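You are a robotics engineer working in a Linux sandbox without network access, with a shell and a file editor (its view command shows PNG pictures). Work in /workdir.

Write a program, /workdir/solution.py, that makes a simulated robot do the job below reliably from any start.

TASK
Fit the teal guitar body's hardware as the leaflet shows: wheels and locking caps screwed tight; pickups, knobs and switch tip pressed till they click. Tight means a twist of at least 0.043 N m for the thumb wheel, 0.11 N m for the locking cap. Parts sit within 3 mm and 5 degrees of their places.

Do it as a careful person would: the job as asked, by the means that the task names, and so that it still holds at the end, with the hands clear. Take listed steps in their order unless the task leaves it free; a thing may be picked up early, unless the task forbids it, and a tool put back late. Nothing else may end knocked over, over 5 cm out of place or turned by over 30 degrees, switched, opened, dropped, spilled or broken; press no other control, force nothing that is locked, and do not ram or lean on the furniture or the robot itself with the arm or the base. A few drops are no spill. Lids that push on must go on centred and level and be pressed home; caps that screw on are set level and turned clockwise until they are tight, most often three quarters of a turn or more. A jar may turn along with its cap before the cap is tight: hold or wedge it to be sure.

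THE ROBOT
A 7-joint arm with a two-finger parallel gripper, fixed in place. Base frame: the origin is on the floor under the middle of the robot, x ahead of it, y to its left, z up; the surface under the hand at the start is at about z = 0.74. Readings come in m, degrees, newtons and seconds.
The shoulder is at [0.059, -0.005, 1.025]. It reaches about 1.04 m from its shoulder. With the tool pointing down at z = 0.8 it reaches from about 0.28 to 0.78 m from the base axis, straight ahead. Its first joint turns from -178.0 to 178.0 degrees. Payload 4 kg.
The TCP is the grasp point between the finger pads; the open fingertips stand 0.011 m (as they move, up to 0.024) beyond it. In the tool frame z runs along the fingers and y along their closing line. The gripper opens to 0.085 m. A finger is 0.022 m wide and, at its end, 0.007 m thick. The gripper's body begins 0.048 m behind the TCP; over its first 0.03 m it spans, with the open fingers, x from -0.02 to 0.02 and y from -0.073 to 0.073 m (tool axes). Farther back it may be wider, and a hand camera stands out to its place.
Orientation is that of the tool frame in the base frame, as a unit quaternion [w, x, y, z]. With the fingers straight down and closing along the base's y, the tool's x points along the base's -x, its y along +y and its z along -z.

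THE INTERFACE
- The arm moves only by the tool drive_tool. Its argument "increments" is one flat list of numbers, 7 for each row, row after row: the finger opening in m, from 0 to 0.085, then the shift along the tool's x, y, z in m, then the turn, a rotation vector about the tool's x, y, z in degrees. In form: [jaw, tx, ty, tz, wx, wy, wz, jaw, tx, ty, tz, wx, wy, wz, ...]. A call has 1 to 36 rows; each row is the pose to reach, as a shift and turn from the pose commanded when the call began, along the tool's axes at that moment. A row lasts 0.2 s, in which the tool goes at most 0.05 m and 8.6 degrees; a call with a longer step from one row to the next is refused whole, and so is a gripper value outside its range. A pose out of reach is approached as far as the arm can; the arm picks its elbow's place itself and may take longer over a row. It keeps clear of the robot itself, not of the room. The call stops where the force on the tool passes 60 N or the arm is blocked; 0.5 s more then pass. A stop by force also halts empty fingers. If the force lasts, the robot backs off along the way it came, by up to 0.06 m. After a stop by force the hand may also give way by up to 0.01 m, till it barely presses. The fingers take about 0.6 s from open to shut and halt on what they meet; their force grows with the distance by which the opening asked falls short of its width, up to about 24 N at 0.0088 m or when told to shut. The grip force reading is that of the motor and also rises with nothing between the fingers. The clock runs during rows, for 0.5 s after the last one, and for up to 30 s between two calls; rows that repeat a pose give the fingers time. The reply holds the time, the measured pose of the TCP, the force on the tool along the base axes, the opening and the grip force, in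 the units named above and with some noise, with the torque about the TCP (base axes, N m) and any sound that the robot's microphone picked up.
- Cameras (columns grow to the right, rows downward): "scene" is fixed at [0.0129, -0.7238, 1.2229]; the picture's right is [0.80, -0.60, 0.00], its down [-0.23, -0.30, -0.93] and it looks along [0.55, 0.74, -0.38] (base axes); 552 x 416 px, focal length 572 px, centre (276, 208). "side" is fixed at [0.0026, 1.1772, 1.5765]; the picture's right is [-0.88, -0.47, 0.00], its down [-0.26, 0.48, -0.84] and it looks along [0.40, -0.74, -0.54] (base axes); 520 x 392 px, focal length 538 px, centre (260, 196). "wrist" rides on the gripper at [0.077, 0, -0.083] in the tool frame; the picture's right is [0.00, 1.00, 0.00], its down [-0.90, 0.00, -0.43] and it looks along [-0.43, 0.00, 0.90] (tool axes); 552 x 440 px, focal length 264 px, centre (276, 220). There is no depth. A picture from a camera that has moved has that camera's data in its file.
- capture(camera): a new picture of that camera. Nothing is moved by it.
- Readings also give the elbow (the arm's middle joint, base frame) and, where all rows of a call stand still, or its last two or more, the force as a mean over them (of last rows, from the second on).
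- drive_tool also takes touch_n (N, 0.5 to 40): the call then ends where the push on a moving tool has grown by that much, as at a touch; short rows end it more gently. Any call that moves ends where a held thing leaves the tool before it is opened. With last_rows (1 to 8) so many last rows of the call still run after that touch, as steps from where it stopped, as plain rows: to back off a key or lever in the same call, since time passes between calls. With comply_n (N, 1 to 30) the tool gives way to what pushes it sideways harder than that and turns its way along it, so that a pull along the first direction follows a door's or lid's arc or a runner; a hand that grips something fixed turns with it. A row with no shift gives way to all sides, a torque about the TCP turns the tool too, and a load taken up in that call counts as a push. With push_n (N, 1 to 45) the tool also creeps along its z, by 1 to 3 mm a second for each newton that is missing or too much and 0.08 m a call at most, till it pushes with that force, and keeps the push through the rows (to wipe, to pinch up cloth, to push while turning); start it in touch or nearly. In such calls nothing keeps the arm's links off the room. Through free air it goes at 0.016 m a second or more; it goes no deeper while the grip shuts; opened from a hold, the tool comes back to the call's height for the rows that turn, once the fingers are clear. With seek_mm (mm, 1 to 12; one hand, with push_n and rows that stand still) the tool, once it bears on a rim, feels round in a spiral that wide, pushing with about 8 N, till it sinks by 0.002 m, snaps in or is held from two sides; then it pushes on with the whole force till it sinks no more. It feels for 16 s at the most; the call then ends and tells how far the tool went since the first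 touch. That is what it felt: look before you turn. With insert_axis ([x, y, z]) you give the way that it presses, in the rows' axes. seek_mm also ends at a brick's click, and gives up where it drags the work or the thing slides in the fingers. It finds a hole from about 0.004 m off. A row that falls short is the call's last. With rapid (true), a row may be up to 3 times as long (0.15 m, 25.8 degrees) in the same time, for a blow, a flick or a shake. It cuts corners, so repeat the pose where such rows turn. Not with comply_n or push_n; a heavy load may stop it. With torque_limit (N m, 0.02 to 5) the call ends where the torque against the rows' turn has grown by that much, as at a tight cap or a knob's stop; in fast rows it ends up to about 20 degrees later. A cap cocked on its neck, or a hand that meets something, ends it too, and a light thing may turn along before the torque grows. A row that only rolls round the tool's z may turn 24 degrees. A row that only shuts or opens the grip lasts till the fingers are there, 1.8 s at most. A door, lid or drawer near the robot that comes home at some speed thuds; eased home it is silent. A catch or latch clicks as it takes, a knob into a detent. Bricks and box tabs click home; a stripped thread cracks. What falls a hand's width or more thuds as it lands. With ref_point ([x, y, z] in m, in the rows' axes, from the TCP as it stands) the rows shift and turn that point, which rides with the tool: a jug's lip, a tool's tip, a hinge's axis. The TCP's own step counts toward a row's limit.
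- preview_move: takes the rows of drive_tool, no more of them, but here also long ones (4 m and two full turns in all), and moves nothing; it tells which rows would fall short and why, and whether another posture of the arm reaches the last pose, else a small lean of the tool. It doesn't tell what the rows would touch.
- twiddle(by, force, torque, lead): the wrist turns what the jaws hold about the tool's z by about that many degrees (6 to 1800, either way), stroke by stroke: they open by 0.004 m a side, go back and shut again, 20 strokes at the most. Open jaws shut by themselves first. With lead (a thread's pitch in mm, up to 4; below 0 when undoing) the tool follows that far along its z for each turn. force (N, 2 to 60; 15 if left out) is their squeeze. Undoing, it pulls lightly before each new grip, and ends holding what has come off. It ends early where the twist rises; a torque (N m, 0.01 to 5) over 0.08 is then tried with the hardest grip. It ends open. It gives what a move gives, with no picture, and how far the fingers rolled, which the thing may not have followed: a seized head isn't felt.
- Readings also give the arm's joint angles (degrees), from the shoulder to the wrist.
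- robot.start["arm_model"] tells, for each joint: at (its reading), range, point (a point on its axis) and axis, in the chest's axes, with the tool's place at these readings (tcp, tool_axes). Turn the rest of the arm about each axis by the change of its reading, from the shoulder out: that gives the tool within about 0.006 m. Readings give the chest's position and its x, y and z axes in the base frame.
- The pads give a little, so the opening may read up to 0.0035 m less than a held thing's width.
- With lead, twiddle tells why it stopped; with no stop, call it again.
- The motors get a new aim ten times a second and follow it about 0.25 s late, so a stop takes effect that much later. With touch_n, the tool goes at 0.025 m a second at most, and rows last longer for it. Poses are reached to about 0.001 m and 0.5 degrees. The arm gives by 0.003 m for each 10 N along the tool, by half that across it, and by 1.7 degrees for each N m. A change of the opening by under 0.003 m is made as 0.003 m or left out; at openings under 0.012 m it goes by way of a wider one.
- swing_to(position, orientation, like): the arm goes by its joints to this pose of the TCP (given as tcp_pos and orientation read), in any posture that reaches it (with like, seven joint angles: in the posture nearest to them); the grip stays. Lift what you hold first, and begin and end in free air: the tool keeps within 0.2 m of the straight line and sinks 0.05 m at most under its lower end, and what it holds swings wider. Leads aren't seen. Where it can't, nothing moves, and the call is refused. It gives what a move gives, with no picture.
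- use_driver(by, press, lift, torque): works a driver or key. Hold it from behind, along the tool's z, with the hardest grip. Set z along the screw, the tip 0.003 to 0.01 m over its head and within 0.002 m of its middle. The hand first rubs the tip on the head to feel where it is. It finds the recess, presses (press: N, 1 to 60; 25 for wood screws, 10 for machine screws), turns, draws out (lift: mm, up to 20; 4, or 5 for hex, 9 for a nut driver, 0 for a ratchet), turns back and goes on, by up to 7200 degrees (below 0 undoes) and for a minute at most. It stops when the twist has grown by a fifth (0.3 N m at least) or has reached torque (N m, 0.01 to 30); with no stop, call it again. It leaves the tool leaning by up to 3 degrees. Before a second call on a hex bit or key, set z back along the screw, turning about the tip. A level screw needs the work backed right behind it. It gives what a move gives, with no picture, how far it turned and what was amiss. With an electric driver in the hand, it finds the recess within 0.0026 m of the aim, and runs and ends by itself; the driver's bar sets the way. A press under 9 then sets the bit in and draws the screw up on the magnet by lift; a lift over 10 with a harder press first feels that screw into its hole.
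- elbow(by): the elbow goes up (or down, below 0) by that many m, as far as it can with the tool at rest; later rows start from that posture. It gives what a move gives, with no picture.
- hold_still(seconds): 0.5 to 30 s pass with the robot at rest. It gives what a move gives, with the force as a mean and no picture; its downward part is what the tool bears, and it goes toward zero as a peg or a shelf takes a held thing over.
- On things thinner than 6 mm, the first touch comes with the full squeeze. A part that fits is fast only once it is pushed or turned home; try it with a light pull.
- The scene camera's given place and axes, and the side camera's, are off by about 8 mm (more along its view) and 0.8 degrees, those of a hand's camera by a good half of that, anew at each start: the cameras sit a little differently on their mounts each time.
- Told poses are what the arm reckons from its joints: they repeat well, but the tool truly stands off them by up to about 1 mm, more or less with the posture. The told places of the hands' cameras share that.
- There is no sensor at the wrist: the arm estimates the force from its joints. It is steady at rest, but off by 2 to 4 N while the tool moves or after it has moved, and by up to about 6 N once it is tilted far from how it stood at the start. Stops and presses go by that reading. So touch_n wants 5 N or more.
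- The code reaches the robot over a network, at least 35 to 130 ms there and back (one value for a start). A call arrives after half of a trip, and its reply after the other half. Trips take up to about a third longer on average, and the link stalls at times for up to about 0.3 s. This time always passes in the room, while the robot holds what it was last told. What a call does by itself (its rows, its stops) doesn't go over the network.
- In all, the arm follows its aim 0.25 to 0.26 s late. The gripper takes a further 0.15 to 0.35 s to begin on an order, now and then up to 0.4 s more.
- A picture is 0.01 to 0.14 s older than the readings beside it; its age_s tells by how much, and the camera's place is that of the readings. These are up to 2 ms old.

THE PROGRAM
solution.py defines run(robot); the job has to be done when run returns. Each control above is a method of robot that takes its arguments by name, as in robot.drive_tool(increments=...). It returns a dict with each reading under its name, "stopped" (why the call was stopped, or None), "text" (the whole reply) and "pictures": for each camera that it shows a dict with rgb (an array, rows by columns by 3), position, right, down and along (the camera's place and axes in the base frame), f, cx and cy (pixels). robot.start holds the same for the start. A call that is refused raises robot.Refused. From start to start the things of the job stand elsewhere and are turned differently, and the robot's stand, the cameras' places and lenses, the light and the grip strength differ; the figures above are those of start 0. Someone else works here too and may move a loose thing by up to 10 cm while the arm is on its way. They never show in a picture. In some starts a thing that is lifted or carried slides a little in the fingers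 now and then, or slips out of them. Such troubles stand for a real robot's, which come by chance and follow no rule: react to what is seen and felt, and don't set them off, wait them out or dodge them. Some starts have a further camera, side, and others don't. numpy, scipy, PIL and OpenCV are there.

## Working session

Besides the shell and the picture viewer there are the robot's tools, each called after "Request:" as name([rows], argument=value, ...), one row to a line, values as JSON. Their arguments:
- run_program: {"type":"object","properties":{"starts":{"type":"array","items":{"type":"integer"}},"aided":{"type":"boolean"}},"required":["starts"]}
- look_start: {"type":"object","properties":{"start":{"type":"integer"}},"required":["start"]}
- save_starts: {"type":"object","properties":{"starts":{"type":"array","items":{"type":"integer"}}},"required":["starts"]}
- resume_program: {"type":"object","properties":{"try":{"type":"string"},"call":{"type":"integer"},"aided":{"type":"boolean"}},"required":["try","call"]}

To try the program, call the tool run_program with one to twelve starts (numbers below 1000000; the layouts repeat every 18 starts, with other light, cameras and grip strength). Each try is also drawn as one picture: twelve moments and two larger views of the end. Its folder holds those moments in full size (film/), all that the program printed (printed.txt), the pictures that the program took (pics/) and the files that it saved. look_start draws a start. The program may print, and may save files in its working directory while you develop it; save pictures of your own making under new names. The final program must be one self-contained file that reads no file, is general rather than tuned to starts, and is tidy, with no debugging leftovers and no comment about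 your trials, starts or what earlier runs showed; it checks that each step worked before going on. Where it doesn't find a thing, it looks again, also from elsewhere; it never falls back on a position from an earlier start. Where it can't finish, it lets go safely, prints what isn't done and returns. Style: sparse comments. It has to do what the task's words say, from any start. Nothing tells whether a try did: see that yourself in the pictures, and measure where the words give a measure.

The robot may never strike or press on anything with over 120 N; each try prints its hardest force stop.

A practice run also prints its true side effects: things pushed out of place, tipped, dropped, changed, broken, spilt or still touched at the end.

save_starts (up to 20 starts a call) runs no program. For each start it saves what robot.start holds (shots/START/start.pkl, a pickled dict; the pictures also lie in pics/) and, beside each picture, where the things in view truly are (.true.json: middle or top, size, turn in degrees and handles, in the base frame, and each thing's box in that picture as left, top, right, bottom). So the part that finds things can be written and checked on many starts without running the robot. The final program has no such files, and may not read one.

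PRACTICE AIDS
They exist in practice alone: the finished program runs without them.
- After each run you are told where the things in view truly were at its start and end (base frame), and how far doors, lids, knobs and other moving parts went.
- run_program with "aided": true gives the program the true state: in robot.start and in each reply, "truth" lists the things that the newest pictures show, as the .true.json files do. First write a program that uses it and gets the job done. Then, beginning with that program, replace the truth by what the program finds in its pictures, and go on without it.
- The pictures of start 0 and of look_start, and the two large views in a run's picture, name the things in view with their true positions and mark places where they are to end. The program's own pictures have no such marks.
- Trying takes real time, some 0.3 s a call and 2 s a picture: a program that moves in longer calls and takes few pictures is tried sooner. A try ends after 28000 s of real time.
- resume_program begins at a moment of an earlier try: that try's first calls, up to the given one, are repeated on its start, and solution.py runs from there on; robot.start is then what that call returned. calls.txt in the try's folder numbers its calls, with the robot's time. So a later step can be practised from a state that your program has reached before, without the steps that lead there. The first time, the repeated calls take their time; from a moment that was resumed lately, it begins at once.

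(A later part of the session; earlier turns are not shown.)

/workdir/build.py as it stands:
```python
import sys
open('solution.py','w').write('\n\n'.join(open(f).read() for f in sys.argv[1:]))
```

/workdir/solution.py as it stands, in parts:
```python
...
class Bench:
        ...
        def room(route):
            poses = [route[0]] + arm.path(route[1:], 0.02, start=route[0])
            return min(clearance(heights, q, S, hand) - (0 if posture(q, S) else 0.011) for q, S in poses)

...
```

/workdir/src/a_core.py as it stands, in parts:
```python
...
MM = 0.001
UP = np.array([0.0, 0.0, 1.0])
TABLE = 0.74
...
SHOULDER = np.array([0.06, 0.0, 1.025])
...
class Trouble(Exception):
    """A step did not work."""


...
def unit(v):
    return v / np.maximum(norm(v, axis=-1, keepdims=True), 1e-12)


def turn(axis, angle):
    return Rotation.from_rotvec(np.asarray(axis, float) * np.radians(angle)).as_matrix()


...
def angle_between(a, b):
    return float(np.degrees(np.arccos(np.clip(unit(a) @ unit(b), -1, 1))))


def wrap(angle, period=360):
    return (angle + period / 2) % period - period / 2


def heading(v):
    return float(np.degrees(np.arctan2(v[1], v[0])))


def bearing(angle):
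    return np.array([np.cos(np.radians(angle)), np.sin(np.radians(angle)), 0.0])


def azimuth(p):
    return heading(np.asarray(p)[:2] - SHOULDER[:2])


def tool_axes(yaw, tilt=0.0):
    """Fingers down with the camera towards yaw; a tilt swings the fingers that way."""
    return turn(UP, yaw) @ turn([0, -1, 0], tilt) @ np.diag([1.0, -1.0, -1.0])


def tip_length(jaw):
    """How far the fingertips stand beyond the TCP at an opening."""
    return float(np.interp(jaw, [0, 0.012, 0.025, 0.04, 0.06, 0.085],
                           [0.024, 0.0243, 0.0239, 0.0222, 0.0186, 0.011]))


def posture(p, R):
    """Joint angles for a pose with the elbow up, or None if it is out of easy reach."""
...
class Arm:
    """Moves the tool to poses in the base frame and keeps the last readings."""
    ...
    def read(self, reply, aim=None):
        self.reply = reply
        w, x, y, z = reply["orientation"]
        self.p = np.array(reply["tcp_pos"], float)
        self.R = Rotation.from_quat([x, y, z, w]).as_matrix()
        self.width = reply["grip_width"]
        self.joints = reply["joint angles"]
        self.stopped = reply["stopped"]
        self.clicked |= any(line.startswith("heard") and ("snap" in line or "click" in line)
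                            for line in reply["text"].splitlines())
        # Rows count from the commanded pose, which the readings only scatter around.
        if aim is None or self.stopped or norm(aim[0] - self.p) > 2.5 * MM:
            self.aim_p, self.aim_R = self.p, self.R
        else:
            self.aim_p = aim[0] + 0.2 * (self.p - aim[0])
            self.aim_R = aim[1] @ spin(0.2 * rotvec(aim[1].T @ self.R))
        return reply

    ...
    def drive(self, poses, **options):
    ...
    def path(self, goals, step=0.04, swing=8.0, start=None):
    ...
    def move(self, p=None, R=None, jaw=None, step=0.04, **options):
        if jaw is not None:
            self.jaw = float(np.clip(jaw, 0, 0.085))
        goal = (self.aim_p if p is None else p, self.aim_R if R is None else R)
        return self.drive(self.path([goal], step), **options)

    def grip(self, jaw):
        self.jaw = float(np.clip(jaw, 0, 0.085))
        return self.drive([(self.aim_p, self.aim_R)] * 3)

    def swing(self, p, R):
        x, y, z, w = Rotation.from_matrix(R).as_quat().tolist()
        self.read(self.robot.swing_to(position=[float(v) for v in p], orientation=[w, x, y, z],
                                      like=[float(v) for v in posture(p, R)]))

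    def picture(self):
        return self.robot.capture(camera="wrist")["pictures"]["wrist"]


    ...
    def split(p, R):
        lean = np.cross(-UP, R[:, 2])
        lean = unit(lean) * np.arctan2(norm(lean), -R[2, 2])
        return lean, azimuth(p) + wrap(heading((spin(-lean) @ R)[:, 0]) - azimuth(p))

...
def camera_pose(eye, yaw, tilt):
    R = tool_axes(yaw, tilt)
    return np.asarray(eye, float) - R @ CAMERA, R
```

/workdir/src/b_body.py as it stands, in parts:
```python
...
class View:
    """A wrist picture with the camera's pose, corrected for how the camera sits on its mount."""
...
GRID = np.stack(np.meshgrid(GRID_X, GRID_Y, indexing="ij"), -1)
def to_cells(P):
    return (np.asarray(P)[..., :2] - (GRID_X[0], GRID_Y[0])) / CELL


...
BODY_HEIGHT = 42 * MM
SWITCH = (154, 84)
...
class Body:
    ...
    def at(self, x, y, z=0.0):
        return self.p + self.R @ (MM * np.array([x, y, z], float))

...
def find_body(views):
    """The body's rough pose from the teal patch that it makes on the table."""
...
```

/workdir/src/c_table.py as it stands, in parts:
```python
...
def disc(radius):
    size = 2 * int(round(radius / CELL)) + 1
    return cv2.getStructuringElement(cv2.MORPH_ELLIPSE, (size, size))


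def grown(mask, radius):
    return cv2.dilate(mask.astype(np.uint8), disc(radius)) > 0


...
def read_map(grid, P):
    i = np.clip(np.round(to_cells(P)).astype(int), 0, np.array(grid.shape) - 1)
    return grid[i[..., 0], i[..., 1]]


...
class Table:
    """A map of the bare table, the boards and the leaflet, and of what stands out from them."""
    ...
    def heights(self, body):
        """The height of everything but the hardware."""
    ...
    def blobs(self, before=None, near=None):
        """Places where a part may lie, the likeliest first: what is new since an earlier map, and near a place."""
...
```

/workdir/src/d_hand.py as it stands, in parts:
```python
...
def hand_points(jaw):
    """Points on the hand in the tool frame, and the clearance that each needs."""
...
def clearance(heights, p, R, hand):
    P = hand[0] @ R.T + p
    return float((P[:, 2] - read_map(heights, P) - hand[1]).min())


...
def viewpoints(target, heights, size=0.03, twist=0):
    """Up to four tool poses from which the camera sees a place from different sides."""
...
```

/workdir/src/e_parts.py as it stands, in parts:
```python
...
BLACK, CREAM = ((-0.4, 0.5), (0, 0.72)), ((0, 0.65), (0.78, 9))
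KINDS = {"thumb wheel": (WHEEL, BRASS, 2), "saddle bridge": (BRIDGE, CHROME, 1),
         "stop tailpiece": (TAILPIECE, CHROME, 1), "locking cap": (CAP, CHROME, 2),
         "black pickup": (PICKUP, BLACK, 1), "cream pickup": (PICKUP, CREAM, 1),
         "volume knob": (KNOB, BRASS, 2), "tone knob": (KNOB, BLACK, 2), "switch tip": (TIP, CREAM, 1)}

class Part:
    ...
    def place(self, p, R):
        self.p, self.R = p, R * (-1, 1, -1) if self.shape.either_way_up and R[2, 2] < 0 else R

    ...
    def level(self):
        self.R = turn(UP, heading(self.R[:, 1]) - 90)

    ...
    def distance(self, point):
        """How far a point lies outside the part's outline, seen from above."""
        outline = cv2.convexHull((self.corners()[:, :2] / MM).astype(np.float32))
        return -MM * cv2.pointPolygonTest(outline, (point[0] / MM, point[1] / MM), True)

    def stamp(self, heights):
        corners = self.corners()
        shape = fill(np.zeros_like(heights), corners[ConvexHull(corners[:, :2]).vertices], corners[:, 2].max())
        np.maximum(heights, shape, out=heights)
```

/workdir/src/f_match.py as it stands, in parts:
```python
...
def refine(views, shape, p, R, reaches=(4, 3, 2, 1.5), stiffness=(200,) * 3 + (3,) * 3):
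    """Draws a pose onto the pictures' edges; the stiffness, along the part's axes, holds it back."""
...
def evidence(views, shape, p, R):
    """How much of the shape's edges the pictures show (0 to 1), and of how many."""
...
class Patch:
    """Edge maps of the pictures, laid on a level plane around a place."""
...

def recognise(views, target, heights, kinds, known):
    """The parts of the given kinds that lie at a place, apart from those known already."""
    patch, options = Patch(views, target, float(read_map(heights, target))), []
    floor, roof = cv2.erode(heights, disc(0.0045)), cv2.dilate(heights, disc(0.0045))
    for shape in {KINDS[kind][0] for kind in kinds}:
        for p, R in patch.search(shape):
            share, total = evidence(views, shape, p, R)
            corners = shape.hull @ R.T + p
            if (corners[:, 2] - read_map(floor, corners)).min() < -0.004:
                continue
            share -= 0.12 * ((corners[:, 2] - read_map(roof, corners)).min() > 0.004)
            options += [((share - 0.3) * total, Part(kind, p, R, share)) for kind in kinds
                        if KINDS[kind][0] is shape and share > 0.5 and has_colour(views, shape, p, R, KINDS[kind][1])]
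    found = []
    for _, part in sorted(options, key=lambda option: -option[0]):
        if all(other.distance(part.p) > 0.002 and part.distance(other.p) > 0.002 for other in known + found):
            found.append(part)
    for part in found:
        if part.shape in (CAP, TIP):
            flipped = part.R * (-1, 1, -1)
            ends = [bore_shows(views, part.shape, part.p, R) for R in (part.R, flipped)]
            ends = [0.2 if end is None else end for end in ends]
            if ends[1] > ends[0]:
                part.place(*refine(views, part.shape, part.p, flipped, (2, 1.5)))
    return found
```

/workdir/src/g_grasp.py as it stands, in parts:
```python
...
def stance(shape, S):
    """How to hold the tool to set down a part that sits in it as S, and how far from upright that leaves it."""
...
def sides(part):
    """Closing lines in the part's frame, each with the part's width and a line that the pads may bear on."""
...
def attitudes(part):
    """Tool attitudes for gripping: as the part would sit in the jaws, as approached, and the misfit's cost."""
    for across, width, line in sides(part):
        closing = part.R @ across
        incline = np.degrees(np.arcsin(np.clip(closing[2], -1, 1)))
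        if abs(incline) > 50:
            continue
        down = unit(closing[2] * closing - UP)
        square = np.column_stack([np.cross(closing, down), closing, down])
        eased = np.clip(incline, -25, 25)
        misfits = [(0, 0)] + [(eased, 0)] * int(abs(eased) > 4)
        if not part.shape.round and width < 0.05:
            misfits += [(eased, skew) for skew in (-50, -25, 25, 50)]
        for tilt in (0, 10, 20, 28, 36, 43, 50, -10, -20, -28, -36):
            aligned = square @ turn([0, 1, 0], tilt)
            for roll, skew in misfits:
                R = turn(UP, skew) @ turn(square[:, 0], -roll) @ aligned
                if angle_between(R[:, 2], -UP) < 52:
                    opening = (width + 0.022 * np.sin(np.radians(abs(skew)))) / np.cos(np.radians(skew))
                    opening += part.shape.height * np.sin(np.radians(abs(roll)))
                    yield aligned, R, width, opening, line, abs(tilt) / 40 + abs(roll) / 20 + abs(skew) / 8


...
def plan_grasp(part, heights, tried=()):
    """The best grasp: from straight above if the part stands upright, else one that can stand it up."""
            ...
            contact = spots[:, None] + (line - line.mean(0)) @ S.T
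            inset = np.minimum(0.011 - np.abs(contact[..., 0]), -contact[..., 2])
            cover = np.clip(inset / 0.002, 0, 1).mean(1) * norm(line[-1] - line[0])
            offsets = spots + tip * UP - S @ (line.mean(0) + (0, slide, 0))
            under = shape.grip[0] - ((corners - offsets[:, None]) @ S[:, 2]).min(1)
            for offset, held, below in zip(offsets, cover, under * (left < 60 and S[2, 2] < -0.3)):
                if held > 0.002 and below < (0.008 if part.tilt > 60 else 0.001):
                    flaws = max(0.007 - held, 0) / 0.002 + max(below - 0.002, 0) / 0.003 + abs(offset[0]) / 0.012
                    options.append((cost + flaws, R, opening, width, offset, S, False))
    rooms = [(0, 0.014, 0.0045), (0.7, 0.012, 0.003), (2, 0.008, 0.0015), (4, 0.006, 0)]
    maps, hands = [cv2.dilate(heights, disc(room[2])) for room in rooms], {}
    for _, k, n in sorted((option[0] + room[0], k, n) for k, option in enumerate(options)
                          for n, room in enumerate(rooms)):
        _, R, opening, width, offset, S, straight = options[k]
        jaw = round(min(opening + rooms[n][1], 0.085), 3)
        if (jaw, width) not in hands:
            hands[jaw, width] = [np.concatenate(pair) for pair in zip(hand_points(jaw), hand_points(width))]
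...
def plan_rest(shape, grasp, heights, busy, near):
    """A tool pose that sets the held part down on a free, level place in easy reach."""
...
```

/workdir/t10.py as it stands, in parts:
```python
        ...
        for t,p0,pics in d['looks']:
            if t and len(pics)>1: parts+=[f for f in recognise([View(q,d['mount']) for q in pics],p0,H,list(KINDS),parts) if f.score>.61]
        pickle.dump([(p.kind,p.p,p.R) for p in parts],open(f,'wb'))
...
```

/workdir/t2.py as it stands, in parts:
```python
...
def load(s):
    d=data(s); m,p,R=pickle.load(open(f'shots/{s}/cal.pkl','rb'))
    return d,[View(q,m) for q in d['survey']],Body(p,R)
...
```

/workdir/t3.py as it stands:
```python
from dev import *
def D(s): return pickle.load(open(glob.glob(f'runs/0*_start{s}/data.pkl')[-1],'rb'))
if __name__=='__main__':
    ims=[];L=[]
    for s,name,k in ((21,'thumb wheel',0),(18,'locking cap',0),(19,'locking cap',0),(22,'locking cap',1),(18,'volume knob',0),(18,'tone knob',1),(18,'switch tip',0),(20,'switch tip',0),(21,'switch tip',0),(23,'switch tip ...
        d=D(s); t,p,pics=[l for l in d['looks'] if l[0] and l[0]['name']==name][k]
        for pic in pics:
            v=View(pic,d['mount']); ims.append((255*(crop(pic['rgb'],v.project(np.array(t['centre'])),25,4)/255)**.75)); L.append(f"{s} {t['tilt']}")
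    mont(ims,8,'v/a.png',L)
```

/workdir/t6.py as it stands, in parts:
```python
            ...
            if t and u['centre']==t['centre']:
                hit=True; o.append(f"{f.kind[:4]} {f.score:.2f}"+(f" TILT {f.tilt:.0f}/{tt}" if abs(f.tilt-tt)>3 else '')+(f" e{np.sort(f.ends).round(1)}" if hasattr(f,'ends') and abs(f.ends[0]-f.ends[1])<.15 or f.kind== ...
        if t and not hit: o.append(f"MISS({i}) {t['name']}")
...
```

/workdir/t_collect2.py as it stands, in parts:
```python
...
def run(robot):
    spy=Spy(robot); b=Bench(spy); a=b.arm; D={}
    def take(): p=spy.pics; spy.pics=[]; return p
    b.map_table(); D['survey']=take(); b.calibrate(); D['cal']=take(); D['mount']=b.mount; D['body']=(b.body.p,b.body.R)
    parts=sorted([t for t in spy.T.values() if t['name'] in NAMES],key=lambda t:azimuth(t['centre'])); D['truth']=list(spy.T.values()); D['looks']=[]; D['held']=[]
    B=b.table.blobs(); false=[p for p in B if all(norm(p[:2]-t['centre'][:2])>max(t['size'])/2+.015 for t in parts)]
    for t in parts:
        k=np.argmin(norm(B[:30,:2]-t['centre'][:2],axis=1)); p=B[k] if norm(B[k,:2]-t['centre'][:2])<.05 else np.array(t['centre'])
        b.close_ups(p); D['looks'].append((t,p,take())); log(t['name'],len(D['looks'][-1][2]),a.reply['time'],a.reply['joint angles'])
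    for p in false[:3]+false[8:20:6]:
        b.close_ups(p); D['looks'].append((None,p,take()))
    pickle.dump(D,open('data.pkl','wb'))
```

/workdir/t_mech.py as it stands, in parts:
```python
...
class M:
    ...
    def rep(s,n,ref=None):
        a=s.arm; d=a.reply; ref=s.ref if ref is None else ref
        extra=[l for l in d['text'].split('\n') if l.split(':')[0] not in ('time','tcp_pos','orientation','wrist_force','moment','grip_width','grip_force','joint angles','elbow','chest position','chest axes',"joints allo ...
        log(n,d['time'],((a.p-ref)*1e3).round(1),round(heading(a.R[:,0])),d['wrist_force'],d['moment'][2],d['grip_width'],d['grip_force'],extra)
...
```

```bash
cd /workdir && export OMP_NUM_THREADS=1 OPENBLAS_NUM_THREADS=1 && sed -i 's|options.append((cost + flaws, R, opening, width, offset, S, False))|options.append((cost + flaws + abs(slide) / 0.01, R, opening, width, offset, S, False))|' src/g_grasp.py && python3 - <<'E'
from t4 import *
s=30
d=D(s); body=Body(*d['body']); T=Table([View(q,d['mount']) for q in d['survey']],body); H=T.heights(body)
parts=[Part(*a) for a in pickle.load(open(f'parts{s}.pkl','rb'))]
b=[p for p in parts if 'bridge' in p.kind][0]
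h=H.copy()
for q in parts:
    if q is not b: q.stamp(h)
i,j=np.round(to_cells(b.p)).astype(int)
print(((h[i-30:i+31:3,j-30:j+31:3]-TABLE)*1e3).round().astype(int))
n=0
for aligned,R,width,opening,line,cost in attitudes(b):
    if cost<2 : print(round(cost,2),round(angle_between(R[:,2],-UP)),round(opening,3),posture(b.p-.02*R[:,2],R) is not None, round(stance(b.shape,aligned.T@b.R)[1]), round(clearance(h,b.p-.02*R[:,2],R,hand_points(opening+.006)),4)); n+=1
    if n>14: break
E
```

```text
[[ 0  0  0  0  0  0  0  0  0  0  0  9  9  9  9  9  9  9  9  9  9]
 [ 0  0  0  0  0  0  0  0  0  0  0  9  9  9  9  9  9  9  9  9  9]
 [ 0  0  0  0  0  0  0  0  0  0  0  9  9  9  9  9  9  9  9  9  9]
 [ 0  0  0  0  0  0  0  0  0  0  0  9  9  9  9  9  9  9  9  9  9]
 [ 0  0  0  0  0  0  0  0  0  0  0  9  9  9  9  9  9  9  9  9  9]
 [ 0  0  0  0  0  0  0  0  0  0  0  9  9  9  9  9  9  9  9  9  9]
 [ 0  0  0  0  0  0  0  0  0  0  0  9  9  9  9  9  9  9  9  9  9]
 [ 0  0  0  0  0  0  0  0  0  0  0  9  9  9  9  9  9  9  9  9  9]
 [ 0  0  0  0  0  0  0  0  0  0  0  9  9  9  9  9  9  9  9  9  9]
 [ 0  0  0  0  0  0  0  0  0  0  0  9  9  9  9  9  9  9  9  9  9]
 [ 0  0  0  0  0  0  0  0  0  0  0  9  9  9  9  9  9  9  9  9  9]
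 [ 0  0  0  0  0  0  0  0  0  0  0  9  9  9  9  9  9  9  9  9  9]
 [ 0  0  0  0  0  0  0  0  0  0  0  9  9  9  9  9  9  9  9  9  9]
 [ 0  0  0  0  0  0  0  0  0  0  0  9  9  9  9  9  9  9  9  9  9]
 [42  0  0  0  0  0  0  0  0  0  0  9  9  9  9  9  9  9  9  9  9]
 [42  0  0  0  0  0  0  0  0  0  0  9  9  9  9  9  9  9  9  9  9]
 [42  0  0  0  0  0  0  0  0  0  0  9  9  9  9  9  9  9  9  9  9]
 [42  0  0  0  0  0  0  0  0  0  0  9  9  9  9  9  9  9  9  9  9]
 [42  0  0  0  0  0  0  0  0  0  9  9  9  9  9  9  9  9  9  9  9]
 [42  0  0  0  0  0  0  0  0  0  9  9  9  9  9  9  9  9  9  9  9]
 [42 42  0  0  0  0  0  0  0  0  9  9  9  9  9  9  9  9  9  9  9]]
0.0 24 0.014 False 0 -0.0098
1.21 49 0.019 True 0 -0.0389
0.25 26 0.014 False 0 -0.0103
1.46 49 0.019 True 0 -0.0411
0.5 31 0.014 False 0 -0.0139
1.71 52 0.019 False 0 -0.0443
0.7 36 0.014 False 0 -0.0169
0.9 42 0.014 False 0 -0.0221
1.07 48 0.014 False 3 -0.0271
0.25 26 0.014 True 0 -0.0126
1.46 49 0.019 True 0 -0.0411
0.5 31 0.014 True 0 -0.0164
1.71 52 0.019 True 0 -0.0443
0.7 36 0.014 True 0 -0.0179
0.9 42 0.014 False 0 -0.0226
```

```bash
cd /workdir && export OMP_NUM_THREADS=1 OPENBLAS_NUM_THREADS=1 && sed -i 's|turn(square\[:, 0\], -roll)|turn(square[:, 0], roll)|' src/g_grasp.py && cat > src/h_work.py <<'E'
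# ---------------------------------------------------------------- looking and travelling

SURE = 0.61


class Bench:
    """What is known of the work place, and how to get about in it."""

    def __init__(self, robot):
        self.robot, self.arm = robot, Arm(robot)
        self.mount = np.zeros(6)
        self.body = self.table = self.held = self.grasp = None
        self.parts, self.surveys = [], 0

    def heights(self, without=None):
        heights = self.table.heights(self.body)
        for part in self.parts:
            if part is not without and part is not self.held:
                part.stamp(heights)
        return heights

    def travel(self, p, R):
        """Goes to a pose, keeping just above whatever lies on the way."""
        arm, (points, margins) = self.arm, hand_points(self.arm.jaw if self.held is None else self.arm.width)
        heights, gap = np.maximum(self.heights(), TABLE + 0.055), 0.012
        if self.held:
            load = self.held.shape.P @ self.grasp.axes.T + self.grasp.offset
            points, margins = np.vstack([points, load]), np.r_[margins, np.zeros(len(load))]
            heights, gap = np.maximum(self.heights(), TABLE + BODY_HEIGHT), 0.008
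        heights, start = cv2.dilate(heights, disc(0.012)), (arm.aim_p, arm.aim_R)
        ends = np.array([start[0], p]) - SHOULDER
        stops = np.linspace(*[(heading(e), norm(e[:2]), e[2]) for e in ends],
                            2 + int(abs(heading(ends[0]) - heading(ends[1])) / 35))
        routes = []
        for limit in (None, 0.6, 0.45):
            via = [(SHOULDER + bearing(b) * np.clip(r, 0.36, limit or 0.7) + z * UP, tool_axes(b)) for b, r, z in stops]
            poses = [start] + arm.path([*(via if limit else via[1:-1]), (p, R)], 0.02)
            need = np.array([q[2] + max(gap - clearance(heights, q, S, (points, margins)), 0) for q, S in poses])
            apart = np.abs(np.arange(len(poses))[:, None] - np.arange(len(poses)))
            z = (need - 0.015 * np.maximum(apart - 1, 0)).max(1)
            poses = [(np.r_[q[:2], height], S) for (q, S), height in zip(poses, z)]
            misses = sum(posture(q, S) is None for q, S in poses[1:])
            routes.append((misses + z.max() / 0.05 + len(poses) / 10, len(routes), poses))
        poses = min(routes)[2]
        step = 0.02 if self.held else 0.04
        self.go(arm.path([poses[0], *poses[1::1 if self.held else 2], poses[-1], (p, R)], step))

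    def go(self, poses):
        self.arm.drive(poses)
        if self.arm.stopped:
            raise Trouble(self.arm.stopped.split(";")[0])

    def shot(self):
        self.arm.move()
        return View(self.arm.picture(), self.mount)

    def rise(self):
        """Lifts the empty hand, and brings the arm back to its usual posture."""
        arm = self.arm
        arm.move(np.r_[arm.aim_p[:2], max(arm.aim_p[2], 1.0)], jaw=0.085)
        side = np.clip(azimuth(arm.p), -50, 50)
        arm.swing(SHOULDER + 0.38 * bearing(side), tool_axes(side))

    def map_table(self):
        """Looks over the whole table, each time from other places."""
        arm, views = self.arm, []
        self.rise()
        shift, self.surveys = (0, 7, -7, 3, -3)[self.surveys % 5], self.surveys + 1
        sweep = np.linspace(55, -55, 6) * np.sign(azimuth(arm.p) or 1)
        for k, (radius, tilt) in enumerate(((0.38, 10), (0.53, 20), (0.66, 33))):
            for side in sweep * (-1) ** k + shift:
                arm.move(*camera_pose(SHOULDER + radius * bearing(side) + 0.085 * UP, side, tilt))
                views.append(self.shot())
        arm.move(SHOULDER + 0.45 * bearing(side), tool_axes(side))
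        body = find_body(views)
        if body is None or body.fit(views, (12, 8, 5, 3, 2), self.mount.copy()) < 0.5:
            raise Trouble("the guitar body was not found")
        moved = self.body is None or norm(body.p - self.body.p) > 0.004 or np.trace(body.R.T @ self.body.R) < 2.999
        self.table = Table(views, body)
        if moved:
            self.body = body
            self.calibrate()

    def calibrate(self):
        """Measures the body and the camera's mount together, from all round."""
        for part in self.parts:
            if part.seat:
                part.place(*part.seat.pose(self.body))
        middle, views = self.body.p - (0.02, 0, 0), []
        heights, hand = self.heights(), hand_points(0.085)
        for yaw, tilt, z in ((-115, 0, 0.18), (-90, 30, 0.12), (-40, 0, 0.18), (0, 0, 0.08),
                             (40, 0, 0.18), (90, 30, 0.12), (115, 0, 0.18)):
            p, R = middle + z * UP, tool_axes(azimuth(middle) + yaw, tilt)
            if posture(p, R) and clearance(heights, p, R, hand) > 0.015:
                self.travel(p, R)
                views.append(self.shot())
        if not self.measure_body(views, (12, 8, 5, 3, 2, 2), self.mount):
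            self.body = None
            raise Trouble("the guitar body could not be measured")

    def measure_body(self, views, reaches, mount=None):
        scene = np.zeros(GRID.shape[:2], np.float32)
        for part in self.parts:
            part.stamp(scene)
        for view in views:
            view.scene = cv2.dilate(scene, disc(0.003))
        body = Body(self.body.p, self.body.R)
        if body.fit(views, reaches, mount) < 0.6:
            return False
        self.body = body
        return True

    def close_ups(self, target, size=0.03, twist=0):
        poses = viewpoints(target, self.heights(), size, twist)
        poses.sort(key=lambda pose: wrap(heading(pose[1][:, 0]) - azimuth(target)))
        if wrap(heading(self.arm.R[:, 0]) - azimuth(self.arm.p)) > 0:
            poses.reverse()
        views = []
        for p, R in poses:
            self.arm.jaw = 0.085
            self.travel(p, R)
            views.append(self.shot())
        return views

    def look_at(self, target, kinds=KINDS):
        """Adds the parts that lie at a place to those known; in doubt it looks from more sides."""
        views, found = [], []
        for twist in (0, 45):
            views += self.close_ups(target, twist=twist)
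            if len(views) > 1:
                found = recognise(views, target, self.table.heights(self.body), self.heights(), kinds, self.parts)
            if len(views) > 2 and not any(0.55 < part.score < 0.65 for part in found):
                break
        found = [part for part in found if part.score > SURE]
        for part in found:
            if part.upright:
                part.level()
        self.parts += found
        return found

    def loose(self, kind):
        return [part for part in self.parts if part.kind == kind and not part.seat]

    def search(self, done, near=None):
        """Maps the table and looks closely at what stands out, until a condition holds."""
        for thorough in (False, False, True):
            before = None if thorough else self.table
            self.map_table()
            seen = []
            for blob in self.table.blobs(before, near)[:45 if thorough or before is None else 10]:
                if done():
                    return
                margin = -0.003 if thorough else 0.008
                if all(part.distance(blob) > margin for part in self.parts) and all(
                        norm(blob - other) > 0.012 for other in seen):
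                    seen.append(blob)
                    self.look_at(blob)
            if done():
                return
E
cat > src/i_fit.py <<'E'
# ---------------------------------------------------------------- fitting

class Seat:
    """A part's place on the body. Heights of its underside: on the rim, slipped on, and home (mm)."""

    def __init__(self, kind, x, y, rim, loose, home, twist=None, push=None):
        self.kind, self.shape, self.x, self.y = kind, KINDS[kind][0], x, y
        self.rim, self.loose, self.home = MM * rim, MM * loose, MM * home
        self.twist, self.push = twist, push

    def pose(self, body, height=None):
        height = self.home if height is None else height
        return body.at(self.x, self.y) + (height + self.shape.height / 2) * UP, body.R


# In the leaflet's order.
SEATS = [*(Seat("thumb wheel", -48, y, 20, 4.7, 2, twist=0.06) for y in (37, -37)),
         Seat("saddle bridge", -48, 0, 20, 10, 10),
         Seat("stop tailpiece", -96, 0, 24, 4.2, 4.2),
         *(Seat("locking cap", -96, y, 24, 19.3, 16.2, twist=0.15) for y in (41, -41)),
         Seat("black pickup", 0, 0, 0, -16, -17.5, push=26),
         Seat("cream pickup", 92, 0, 0, -16, -17.5, push=26),
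         *(Seat("volume knob", x, y, 10, 4.5, 3.1, push=18) for x, y in ((-38, -90), (-70, -130))),
         *(Seat("tone knob", x, y, 10, 4.5, 3.1, push=18) for x, y in ((-100, -87), (-134, -121))),
         Seat("switch tip", *SWITCH, 18, 14.7, 7.8, push=18)]


class Fitter(Bench):
    def __init__(self, robot):
        super().__init__(robot)
        self.last = None

    def forget(self, part):
        self.parts.remove(part)
        self.last = part.p

    def held_pose(self):
        return self.arm.p + self.arm.R @ self.grasp.offset, self.arm.R @ self.grasp.axes

    def look_in_hand(self):
        """A picture, with how far along the tool's x it shows the held part off its place, and how clearly."""
        view, shape = self.shot(), self.held.shape
        view.hand = self.arm.p, self.arm.R, self.arm.width
        p, R = self.held_pose()
        if shape.round:
            R = self.arm.R * (-1, 1, -1)
        else:
            R = R * np.sign(R[:, 0] @ self.arm.R[:, 1]) ** np.array([1, 1, 0])
        stiffness = (100, 2000, 5000) if shape.round else (2000, 100, 5000)
        q, S = refine([view], shape, p, R, stiffness=stiffness + (300,) * 3)
        return view, (q - p) @ self.arm.R[:, 0], evidence([view], shape, q, S)[0]

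    def feel_down(self, p, step=0.002, force=5):
        """Moves to a point until something is touched; returns how far short it ended."""
        self.arm.move(p, step=step, touch_n=force)
        if self.held and self.arm.width < self.grasp.width - 0.005 or "left the tool" in (self.arm.stopped or ""):
            raise Trouble("the part slipped out")
        return self.arm.p[2] - p[2]

    def pick(self, part, grasp):
        arm = self.arm
        away = unit(UP - grasp.R[2, 1] * grasp.R[:, 1])
        arm.jaw = grasp.jaw
        self.travel(grasp.p + 0.035 * away, grasp.R)
        view = self.shot()
        view.hand, view.scene = (arm.p, arm.R, arm.width), self.heights(part)
        p, R = refine([view], part.shape, part.p, part.R, (3, 2, 1.5), (500, 500, 2000, 100, 100, 100))
        if norm(p - part.p) > 0.002 or evidence([view], part.shape, p, R)[0] < 0.5:
            self.forget(part)
            return False
        part.tried.append(grasp.R)
        self.go(arm.path([(grasp.p + 0.018 * away, grasp.R)]))
        short = self.feel_down(grasp.p, 0.004, 7)
        if arm.stopped:
            arm.move(arm.p + (0.001 if short < 0.003 else 0.03) * away)
        if short < 0.003:
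            arm.grip(0)
            if abs(arm.width - grasp.width) < (0.002 if grasp.straight else 0.005):
                grasp.offset = grasp.offset + (grasp.p - arm.p) @ arm.R * (1, 0, 1)
                self.held, self.grasp = part, grasp
                return True
            arm.grip(grasp.jaw)
            arm.move(arm.aim_p + 0.03 * away)
        self.forget(part)
        return False

    def release(self):
        """Opens the jaws and draws the hand back."""
        arm, part = self.arm, self.held
        rolled = abs(arm.R[2, 1]) > 0.3
        part.place(*self.held_pose())
        self.held = None
        if rolled:
            arm.move(arm.aim_p + 0.005 * UP)
        arm.grip(arm.width + 0.01)
        arm.move(arm.aim_p + 0.03 * (-arm.R[:, 2] if rolled else UP), step=0.01)

    def put_down(self):
        """Sets the held part down on a free place, upright if the grasp allows it."""
        part, table = self.held, self.table
        busy = (table.odd > 0.04) | (table.clutter > 0) | grown(~table.top, 0.04)
        rest = plan_rest(part.shape, self.grasp, self.heights(), busy, self.arm.p)
        if rest is None:
            raise Trouble("there is no free place to put the part down")
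        p, R = rest
        self.travel(p + 0.012 * UP, R)
        self.feel_down(p - 0.005 * UP)
        self.release()
        self.forget(part)

    def fetch(self, kind):
        """Ends holding a part of this kind upright and from above; first stands it up if need be."""
        tried = []
        for _ in range(12):
            if self.last is not None:
                near, self.last = self.last, None
                if not self.look_at(near) and not self.loose(kind):
                    self.search(lambda: self.loose(kind), near)
            if not self.loose(kind):
                self.search(lambda: self.loose(kind))
            if not self.loose(kind):
                raise Unfinished(f"no {kind} was found")
            plans = [(part, plan_grasp(part, self.heights(part), tried)) for part in self.loose(kind)]
            part, grasp = max(plans, key=lambda plan: (plan[1] is not None, plan[1] and plan[1].straight, plan[0].score))
            if grasp is None:
                raise Unfinished(f"the {kind} cannot be gripped")
            if not self.pick(part, grasp):
                tried += part.tried
            elif grasp.straight:
                return
            else:
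                self.put_down()
        raise Unfinished(f"the {kind} could not be picked up")

    def hand_over(self, seat, height, offset):
        """The tool pose that has the part over its seat, turned so that the hand has room."""
        p, R = seat.pose(self.body, height)
        heights, hand = cv2.dilate(self.heights(), disc(0.003)), hand_points(seat.shape.width + 0.012)
        low = seat.pose(self.body)[0] + offset[2] * UP
        yaws = azimuth(p) + np.arange(-90, 91, 15) if seat.shape.round else heading(R[:, 0]) + np.array([-90, 90])
        yaw = min(yaws, key=lambda yaw: abs(wrap(yaw - azimuth(p))) / 1e5
                  - min(clearance(heights, low, tool_axes(yaw), hand), 0) * seat.shape.round)
        return p - tool_axes(yaw) @ offset, tool_axes(yaw)

    def set_on(self, seat):
        """Carries the held part to its seat and feels it on; False if it had to be put down again."""
        arm, grasp = self.arm, self.grasp
        _, before, clear = self.look_in_hand()
        self.travel(*self.hand_over(seat, seat.rim + 0.012, grasp.offset))
        view, after, still = self.look_in_hand()
        if abs(arm.width - grasp.width) > 0.002 or abs(after - before) > 0.0013 or still < min(0.75 * clear, 0.55):
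            self.put_down()
            return False
        self.held.place(*self.held_pose())
        if not self.measure_body([view], (6, 3, 2, 2)):
            self.put_down()
            self.map_table()
            return False
        self.seen = (before + after) / 2
        grasp.offset = grasp.offset + (self.seen / 2, 0, 0)
        rim, R = self.hand_over(seat, seat.rim, grasp.offset)
        offsets = MM * np.mgrid[-3:3.1:0.25, -3:3.1:0.25].reshape(2, -1).T
        belief = np.exp(-0.5 * norm(offsets @ R[:2, :2] / (0.0012, 0.0009), axis=1) ** 2)
        reach = norm(offsets[:, None] - offsets, axis=-1) < 0.0007
        arm.clicked = False
        for _ in range(24):
            aim = rim + np.r_[offsets[(reach @ belief).argmax()], 0]
            self.go(arm.path([(aim + 0.003 * UP, R)]))
            self.feel_down(aim + (seat.loose - seat.rim - 0.003) * UP)
            if arm.p[2] < rim[2] - min(0.005, 0.55 * (seat.rim - seat.loose)):
                return True
            belief *= 1 - 0.9 * np.exp(-(norm(offsets - (arm.p - rim)[:2], axis=1) / 0.0007) ** 4)
            self.go(arm.path([(arm.p + 0.003 * UP, R)]))
        self.put_down()
        return False

    def press(self, force):
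        for force in (force, force + 5):
            for _ in range(2):
                if not self.arm.clicked:
                    self.arm.drive([(self.arm.aim_p, self.arm.aim_R)] * 5, push_n=force)
        return self.arm.clicked

    def press_on_top(self, seat, height):
        """Presses a part that is on its seat with the shut fingertips."""
        arm = self.arm
        top, R = self.hand_over(seat, height, (tip_length(0) + seat.shape.height / 2) * UP)
        arm.jaw = 0.0
        self.travel(top + 0.012 * UP, R)
        self.feel_down(top - 0.004 * UP)
        self.press(seat.push + 10)
        arm.move(arm.p + 0.03 * UP)

    def screw(self, seat, height):
        """Turns a part that is on its thread until it is tight."""
        arm, shape = self.arm, seat.shape
        p, R = self.hand_over(seat, height, (tip_length(shape.width) + shape.grip[0]) * UP)
        arm.jaw = shape.width + 0.01
        if norm(p - arm.p) > 0.02:
            self.travel(p + 0.02 * UP, R)
        self.go(arm.path([(np.r_[p[:2], arm.aim_p[2]], R)]))
        self.feel_down(p, 0.004, 7)
        for _ in range(4):
            text = arm.read(self.robot.twiddle(by=1200, force=15, torque=seat.twist, lead=0.8))["text"]
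            if "stopped" in text:
                break
        arm.grip(shape.width + 0.012)
        arm.move(arm.p + 0.035 * UP)
        unwound = arm.joints[6]
        arm.drive([(arm.aim_p, turn(UP, -a) @ arm.aim_R) for a in np.linspace(0, unwound, 11)[1:]])
        return "twist at the wrist rose" in text

    def height_on(self, seat):
        """The height at which a part sits level on its seat, or None if none does."""
        shape = seat.shape
        views = self.close_ups(seat.pose(self.body)[0], shape.reach)
        part = Part(seat.kind, *seat.pose(self.body))
        self.parts.append(part)
        measured = self.measure_body(views, (5, 3, 2))
        self.parts.remove(part)
        if not measured:
            self.map_table()
            return None
        for view in views:
            view.scene = cv2.erode(self.heights(), disc(0.003))
        fits = [refine(views, shape, *seat.pose(self.body, height))
                for height in np.arange(seat.home, seat.loose + 0.004, 0.003)]
        p, R = max(fits, key=lambda fit: evidence(views, shape, *fit)[0])
        home = seat.pose(self.body)[0]
        self.fitinfo = (evidence(views, shape, p, R)[0], ((p - home) / MM).round(1), angle_between(R[:, 2], UP))
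        if evidence(views, shape, p, R)[0] > 0.55 and norm((p - home)[:2]) < 0.002 and angle_between(R[:, 2], UP) < 5:
            return seat.home + p[2] - home[2]
        return None

    def fit(self, seat):
        arm, height, fast = self.arm, None, False
        for _ in range(14):
            try:
                if abs(arm.joints[2]) > 25:
                    self.rise()
                if height is None:
                    self.fetch(seat.kind)
                    if not self.set_on(seat):
                        continue
                    part, height = self.held, seat.loose
                    fast = self.press(seat.push) if seat.push else not seat.twist
                    if seat.twist:
                        self.held = None
                        arm.grip(arm.width + 0.01)
                    else:
                        self.release()
                    self.parts.remove(part)
                    if seat.twist:
                        fast = self.screw(seat, height)
                elif seat.twist:
                    fast = self.screw(seat, height)
                elif seat.push:
                    self.press_on_top(seat, height)
                    fast = True
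                height = self.height_on(seat)
                if height is None or not (seat.twist or seat.push) and abs(height - seat.home) > 0.0018:
                    height, self.last = None, seat.pose(self.body)[0]
                elif fast and abs(height - seat.home) < 0.0018:
                    self.parts.append(Part(seat.kind, *seat.pose(self.body)))
                    self.parts[-1].seat = seat
                    return
            except Trouble as trouble:
                self.trouble = trouble
                height = None
                self.recover()
        raise Unfinished(f"the {seat.kind} would not go home")

    def recover(self):
        """After a stop or a drop: sets down what is still held, and gets the hand clear."""
        arm, part = self.arm, self.held
        if part and arm.width > self.grasp.width - 0.005 and "left the tool" not in (arm.stopped or ""):
            arm.move(arm.p + 0.02 * UP)
            try:
                return self.put_down()
            except Trouble:
                arm.move(np.r_[arm.p[:2], TABLE], step=0.005, touch_n=5)
        if self.held:
            part.place(*self.held_pose())
            part.p[2] = read_map(self.heights(), part.p) + 0.007
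            self.held = None
            arm.grip(self.grasp.width + 0.01)
            self.forget(part)
        arm.move(arm.p + 0.04 * UP)


def run(robot):
    fitter, left = Fitter(robot), list(SEATS)
    try:
        fitter.search(lambda: all(len(fitter.loose(kind)) >= count for kind, (_, _, count) in KINDS.items()))
        while left:
            fitter.fit(left[0])
            left.pop(0)
    except (Trouble, Unfinished, robot.Refused) as trouble:
        print(f"Stopped: {trouble}. Not fitted: {', '.join(seat.kind for seat in left)}.")
        fitter.recover()
    fitter.rise()
E
python3 - <<'E'
def sub(f,a,b,n=1):
    s=open(f).read(); assert s.count(a)>=1,(f,a); open(f,'w').write(s.replace(a,b) if n==0 else s.replace(a,b,n))
sub('src/a_core.py','''    """A step did not work."""
''','''    """A step did not work, and may be tried again."""


class Unfinished(Exception):
    """The job cannot go on."""
''')
sub('src/f_match.py','def recognise(views, target, heights, kinds, known):','def recognise(views, target, ground, heights, kinds, known):')
sub('src/f_match.py','''    patch, options = Patch(views, target, float(read_map(heights, target))), []
    floor, roof = cv2.erode(heights, disc(0.0045)), cv2.dilate(heights, disc(0.0045))
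''','''    patch, options = Patch(views, target, float(read_map(ground, target))), []
    floor, roof = cv2.erode(ground, disc(0.0045)), cv2.dilate(heights, disc(0.0045))
    for view in views:
        view.scene = floor
''')
sub('t10.py','p0,H,list','p0,H,H,list'); sub('t6.py','p0,H,list','p0,H,H,list')
E
cat > t_dev.py <<'E'
# ---- development logging only
import pickle,traceback,time as _time
LOG=open('log.txt','w')
def log(*a): print(*a,file=LOG,flush=True)
def fmt(v,n=3):
    if isinstance(v,Part): return f"<{v.kind} {v.p.round(4).tolist()} T{v.tilt:.0f} s{v.score:.2f}>"
    if isinstance(v,Seat): return f"[{v.kind} {v.x},{v.y}]"
    if isinstance(v,Grasp): return f"G(straight={v.straight} tilt{angle_between(v.R[:,2],-UP):.0f} yaw{heading(v.R[:,0]):.0f} jaw{v.jaw} off{(v.offset*1e3).round(1).tolist()})"
    if isinstance(v,View): return 'V'
    if isinstance(v,np.ndarray): return str(v.round(4).tolist()) if v.size<4 else 'A'
    if isinstance(v,(list,tuple)): return '('+' '.join(fmt(x) for x in v[:6])+')'
    if isinstance(v,(float,np.floating)): return f"{v:.4f}"
    return str(v) if isinstance(v,(int,str,bool,np.bool_,type(None))) else '_'
class Spy:
    def __init__(s,r): s.r=r; s.start=r.start; s.Refused=r.Refused; s.n=0; s.pics=0; s.t=0; s.truth=[]; s.F=None
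    def __getattr__(s,n):
        def f(**k):
            d=getattr(s.r,n)(**k); s.n+=1
            if n=='capture': s.pics+=1; s.truth=d.get('truth',[])
            else:
                s.t=d['time']; ex=[l[:75] for l in d['text'].split('\n') if l.startswith(('heard','stopped','fingers rolled','row','fell'))]
                if n=='twiddle' or 'push_n' in k or any('changed by as much' not in l for l in ex): log('      !',n,k.get('push_n',''),d['tcp_pos'],d['grip_width'],d['wrist_force'],ex)
            return d
        return f
DEPTH=[0]
def trace(cls,name,extra=None):
    g=getattr(cls,name)
    def f(self,*a,**k):
        r=self.robot; head=f"{'  '*DEPTH[0]}c{r.n} p{r.pics} {name} {' '.join(fmt(x) for x in a)}"; DEPTH[0]+=1
        if name in ('fit','fetch','set_on','put_down','search','screw','recover','press_on_top'): log(head); head=None
        try: out=g(self,*a,**k)
        except Exception as e: log(f"{'  '*DEPTH[0]}{name} RAISED {type(e).__name__} {e}"); raise
        finally: DEPTH[0]-=1
        if head: log(head,'->',fmt(out),extra(self,*a) if extra else '')
        return out
    setattr(cls,name,f)
def state(s): pickle.dump(dict(mount=s.mount,body=(s.body.p,s.body.R),parts=[(p.kind,p.p,p.R,p.seat and SEATS.index(p.seat)) for p in s.parts],table={k:(v.astype(np.float32) if v.dtype==float else v) for k,v in vars(s.table).items()}),open(f'state{s.robot.n}.pkl','wb'))
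def rel(s,*a):
    if not s.held: return ''
    d=(s.held_pose()[0]-s.body.p)@s.body.R*1e3; q=min(SEATS,key=lambda q:norm(d[:2]-(q.x,q.y))); o=s.body.R@(d-(q.x,q.y,0))@s.arm.R
    return f"tool xy {o[:2].round(1)} h {d[2]-s.held.shape.height*500:.1f} F{s.arm.reply['wrist_force']}" if norm(o[:2])<6 else ''
for n in ('fit','fetch','set_on','put_down','search','screw','recover','press_on_top','look_at','look_in_hand','rise'): trace(Fitter,n)
trace(Fitter,'pick',lambda s,*a:f"w{s.arm.width} j{np.round(s.arm.joints).tolist()}"); trace(Fitter,'feel_down',rel)
trace(Fitter,'height_on',lambda s,*a:fmt(getattr(s,'fitinfo',None)))
trace(Fitter,'map_table',lambda s:(state(s),fmt(s.body.p),(s.mount*1e3).round(1).tolist()))
_fit=Fitter.fit
def fit2(s,seat):
    if DEV.get('states'): state(s)
    _fit(s,seat)
Fitter.fit=fit2
_mb=Fitter.measure_body
def mb(s,v,*a):
    p=s.body.p; ok=_mb(s,v,*a)
    if not ok or norm(s.body.p-p)>.0015: log('      body',ok,((s.body.p-p)*1e3).round(1))
    return ok
Fitter.measure_body=mb
DEV={'states':False}
_run=run
def run(robot):
    spy=Spy(robot); t=_time.time()
    try: _run(spy)
    except Exception: log(traceback.format_exc()); print(traceback.format_exc()[-400:])
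    log('END',spy.n,spy.pics,spy.t,round(_time.time()-t))
E
sed -i "s/DEV={'states':False}/DEV={'states':True}/" t_dev.py
python3 t10.py 30 20 | sed 's/s14 //g'; python3 build.py src/*.py t_dev.py; (python3 t6.py 18 19 20 > o1.txt 2>&1 &  python3 t6.py 28 30 31 > o2.txt 2>&1; wait); cat o1.txt o2.txt
```

```text
30 13 
  switch tip T89 r0.63 tool0 j0.014 off[ 1.  0. 21.] put1 left90 at [ 0.53 -0.43  0.77] 
  saddle bridge T26 r0.58 tool0 j0.019 off[ 4. -0. 20.] put9 left0 at [0.6  0.38 0.78] 
  black pickup T0 r0.83 tool28 j0.014 off[-13.   0.  30.] put28 left0 at [0.57 0.37 0.8 ] 
  tone knob T30 r0.70 tool15 j0.014 off[-4.  0. 22.] put27 left0 at [0.54 0.37 0.78] 1.7
20 13 
  locking cap T0 r0.68 tool10 j0.014 off[ 0.  0. 26.] put10 left0 at [ 0.59 -0.39  0.77] 
  switch tip T86 r0.63 tool0 j0.014 off[ 1.  0. 21.] put4 left90 at [ 0.59 -0.38  0.77] 
  black pickup T0 r0.89 tool43 j0.014 off[-16.   0.  22.] put43 left0 at [0.56 0.42 0.78] 
  thumb wheel T0 r0.76 tool10 j0.014 off[-4.  0. 22.] put10 left0 at [0.56 0.42 0.77] 
  tone knob T27 r0.72 tool13 j0.014 off[-4. -0. 22.] put24 left0 at [0.56 0.42 0.77] 1.9
Traceback (most recent call last):
  File "/workdir/t6.py", line 13, in <module>
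    hit=True; o.append(f"{f.kind[:4]} {f.score:.2f}"+(f" TILT {f.tilt:.0f}/{tt}" if abs(f.tilt-tt)>3 else '')+(f" e{np.sort(f.ends).round(1)}" if hasattr(f,'ends') and abs(f.ends[0]-f.ends[1])<.15 or f.kind=='switch tip' else ''))
                                                                                                                            ^^^^^^
AttributeError: 'Part' object has no attribute 'ends'
Traceback (most recent call last):
  File "/workdir/t6.py", line 13, in <module>
    hit=True; o.append(f"{f.kind[:4]} {f.score:.2f}"+(f" TILT {f.tilt:.0f}/{tt}" if abs(f.tilt-tt)>3 else '')+(f" e{np.sort(f.ends).round(1)}" if hasattr(f,'ends') and abs(f.ends[0]-f.ends[1])<.15 or f.kind=='switch tip' else ''))
                                                                                                                            ^^^^^^
AttributeError: 'Part' object has no attribute 'ends'
```

```bash
cd /workdir && export OMP_NUM_THREADS=1 OPENBLAS_NUM_THREADS=1 && sed -i "s/+(f\" e{np.sort(f.ends).round(1)}\".*$/)/" t6.py && (python3 t6.py 18 19 20 > o1.txt 2>&1 &  python3 t6.py 28 30 31 > o2.txt 2>&1; wait); cat o1.txt o2.txt
```

```text
18 volu 0.86; volu 0.90; lock 0.86; swit 0.71; lock 0.87; stop 0.67; crea 0.68; sadd 0.83; thum 0.88; tone 0.83; blac 0.71; thum 0.84; tone 0.78; FALSE(14:None) cream pickup 0.54 T0 49
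19 lock 0.65; volu 0.82; swit 0.77; stop 0.71; lock 0.87; crea 0.72; volu 0.86; blac 0.74; thum 0.87; tone 0.81; thum 0.86; sadd 0.77; tone 0.79 45
20 crea 0.69; volu 0.79; volu 0.79; lock 0.82; swit 0.82; lock 0.90; stop 0.75; blac 0.83; thum 0.92; thum 0.78; sadd 0.79; tone 0.72; tone 0.76; FALSE(13:None) locking cap 0.52 T82; FALSE(15:None) switch tip 0.51 T103; FALSE(15:None) locking cap 0.54 T75 51
28 volu 0.85; volu 0.76; stop 0.65; swit 0.74; lock 0.83; lock 0.74; crea 0.64; thum 0.93; thum 0.84; sadd 0.74; tone 0.78; blac 0.70; tone 0.80 47
30 volu 0.84; volu 0.83; lock 0.82; lock 0.85; stop 0.70; swit 0.83; crea 0.71; sadd 0.76; thum 0.87; thum 0.86; blac 0.80; tone 0.73; tone 0.81 50
31 volu 0.87; volu 0.90; lock 0.85; lock 0.87; swit 0.79; stop 0.69; crea 0.76; blac 0.74; thum 0.90; tone 0.87; thum 0.93; tone 0.86; sadd 0.68 51
```

Request:
run_program(starts=[29,35])

```text
start 29: the program ran to its end; ended at 2746 s after 1823 calls; force stops 0; side effects: none; picture: runs/011_start29/film.png
truly, at the start (base frame, m): guitar body middle [0.516, -0.009, 0.773], turned -85.0 degrees; saddle bridge middle [0.413, 0.29, 0.755], turned -94.0 degrees; stop tailpiece middle [0.423, -0.291, 0.755], turned -90.0 degrees; thumb wheel middle [0.694, 0.247, 0.744], turned -104.0 degrees; locking cap middle [0.533, -0.365, 0.756], turned -90.0 degrees; thumb wheel middle [0.517, 0.265, 0.753], turned 124.0 degrees; locking cap middle [0.568, -0.359, 0.756], turned 77.0 degrees; guitar pickup middle [0.378, -0.436, 0.755], turned 50.0 degrees; guitar pickup middle [0.593, 0.451, 0.755], turned 170.0 degrees; volume knob middle [0.694, -0.327, 0.747], turned -2.0 degrees; volume knob middle [0.635, -0.38, 0.753], turned 54.0 degrees; tone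 knob middle [0.375, 0.395, 0.747], turned 0.0 degrees; tone knob middle [0.461, 0.406, 0.747], turned 27.0 degrees; switch tip middle [0.483, -0.365, 0.757], turned -90.0 degrees; brown hardware board middle [0.493, -0.325, 0.744], turned -90.0 degrees; green mini plug middle [0.594, -0.432, 0.754], turned -90.0 degrees
truly, at the end (base frame, m): guitar body middle [0.516, -0.009, 0.773], turned -85.0 degrees; saddle bridge middle [0.514, 0.042, 0.799], turned -85.0 degrees; stop tailpiece middle [0.51, 0.089, 0.792], turned -85.0 degrees; thumb wheel middle [0.551, 0.044, 0.788], turned -115.0 degrees; locking cap middle [0.55, 0.093, 0.805], turned -61.0 degrees; thumb wheel middle [0.477, 0.038, 0.788], turned 104.0 degrees; locking cap middle [0.469, 0.086, 0.805], turned 116.0 degrees; guitar pickup middle [0.526, -0.098, 0.78], turned 95.0 degrees; guitar pickup middle [0.518, -0.007, 0.78], turned 95.0 degrees; volume knob middle [0.425, 0.024, 0.791], turned 35.0 degrees; volume knob middle [0.382, 0.052, 0.791], turned 105.0 degrees; tone knob middle [0.411, 0.28, 0.756], turned 42.0 degrees; tone knob middle [0.423, 0.086, 0.791], turned -2.0 degrees; switch tip middle [0.483, -0.365, 0.757], turned -90.0 degrees; brown hardware board middle [0.493, -0.325, 0.744], turned -90.0 degrees; green mini plug middle [0.594, -0.432, 0.754], turned -90.0 degrees
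Stopped: the tone knob would not go home. Not fitted: tone knob, switch tip.

start 35: the program ran to its end; ended at 1774 s after 1001 calls; force stops 0; side effects: none; picture: runs/011_start35/film.png
truly, at the start (base frame, m): guitar body middle [0.551, -0.069, 0.773], turned -88.0 degrees; saddle bridge middle [0.732, 0.178, 0.746], turned 91.0 degrees; stop tailpiece middle [0.473, -0.341, 0.755], turned -90.0 degrees; thumb wheel middle [0.575, 0.393, 0.744], turned -87.0 degrees; locking cap middle [0.533, -0.382, 0.756], turned 169.0 degrees; thumb wheel middle [0.584, 0.24, 0.753], turned -54.0 degrees; locking cap middle [0.559, -0.502, 0.747], turned -15.0 degrees; guitar pickup middle [0.596, -0.399, 0.764], turned 180.0 degrees; guitar pickup middle [0.663, 0.29, 0.764], turned -31.0 degrees; volume knob middle [0.72, -0.429, 0.747], turned 164.0 degrees; volume knob middle [0.605, -0.324, 0.756], turned -65.0 degrees; tone knob middle [0.442, 0.289, 0.756], turned 9.0 degrees; tone knob middle [0.48, 0.376, 0.747], turned 112.0 degrees; switch tip middle [0.533, -0.415, 0.757], turned -90.0 degrees; beige hardware board middle [0.543, 0.245, 0.744], turned -90.0 degrees
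truly, at the end (base frame, m): guitar body middle [0.551, -0.069, 0.773], turned -88.0 degrees; saddle bridge middle [0.551, -0.02, 0.799], turned 92.0 degrees; stop tailpiece middle [0.55, 0.028, 0.792], turned -88.0 degrees; thumb wheel middle [0.588, -0.018, 0.788], turned -129.0 degrees; locking cap middle [0.59, 0.03, 0.805], turned -151.0 degrees; thumb wheel middle [0.514, -0.021, 0.788], turned -77.0 degrees; locking cap middle [0.508, 0.027, 0.805], turned 25.0 degrees; guitar pickup middle [0.556, -0.159, 0.78], turned -88.0 degrees; guitar pickup middle [0.553, -0.067, 0.78], turned -88.0 degrees; volume knob middle [0.42, -0.002, 0.791], turned -146.0 degrees; volume knob middle [0.461, -0.032, 0.791], turned -39.0 degrees; tone knob middle [0.462, 0.03, 0.791], turned -15.0 degrees; tone knob middle [0.427, 0.062, 0.791], turned 81.0 degrees; switch tip middle [0.642, -0.218, 0.799], turned -73.0 degrees; brown hardware board middle [0.543, -0.375, 0.744], turned -90.0 degrees; beige hardware board middle [0.543, 0.245, 0.744], turned -90.0 degrees
```

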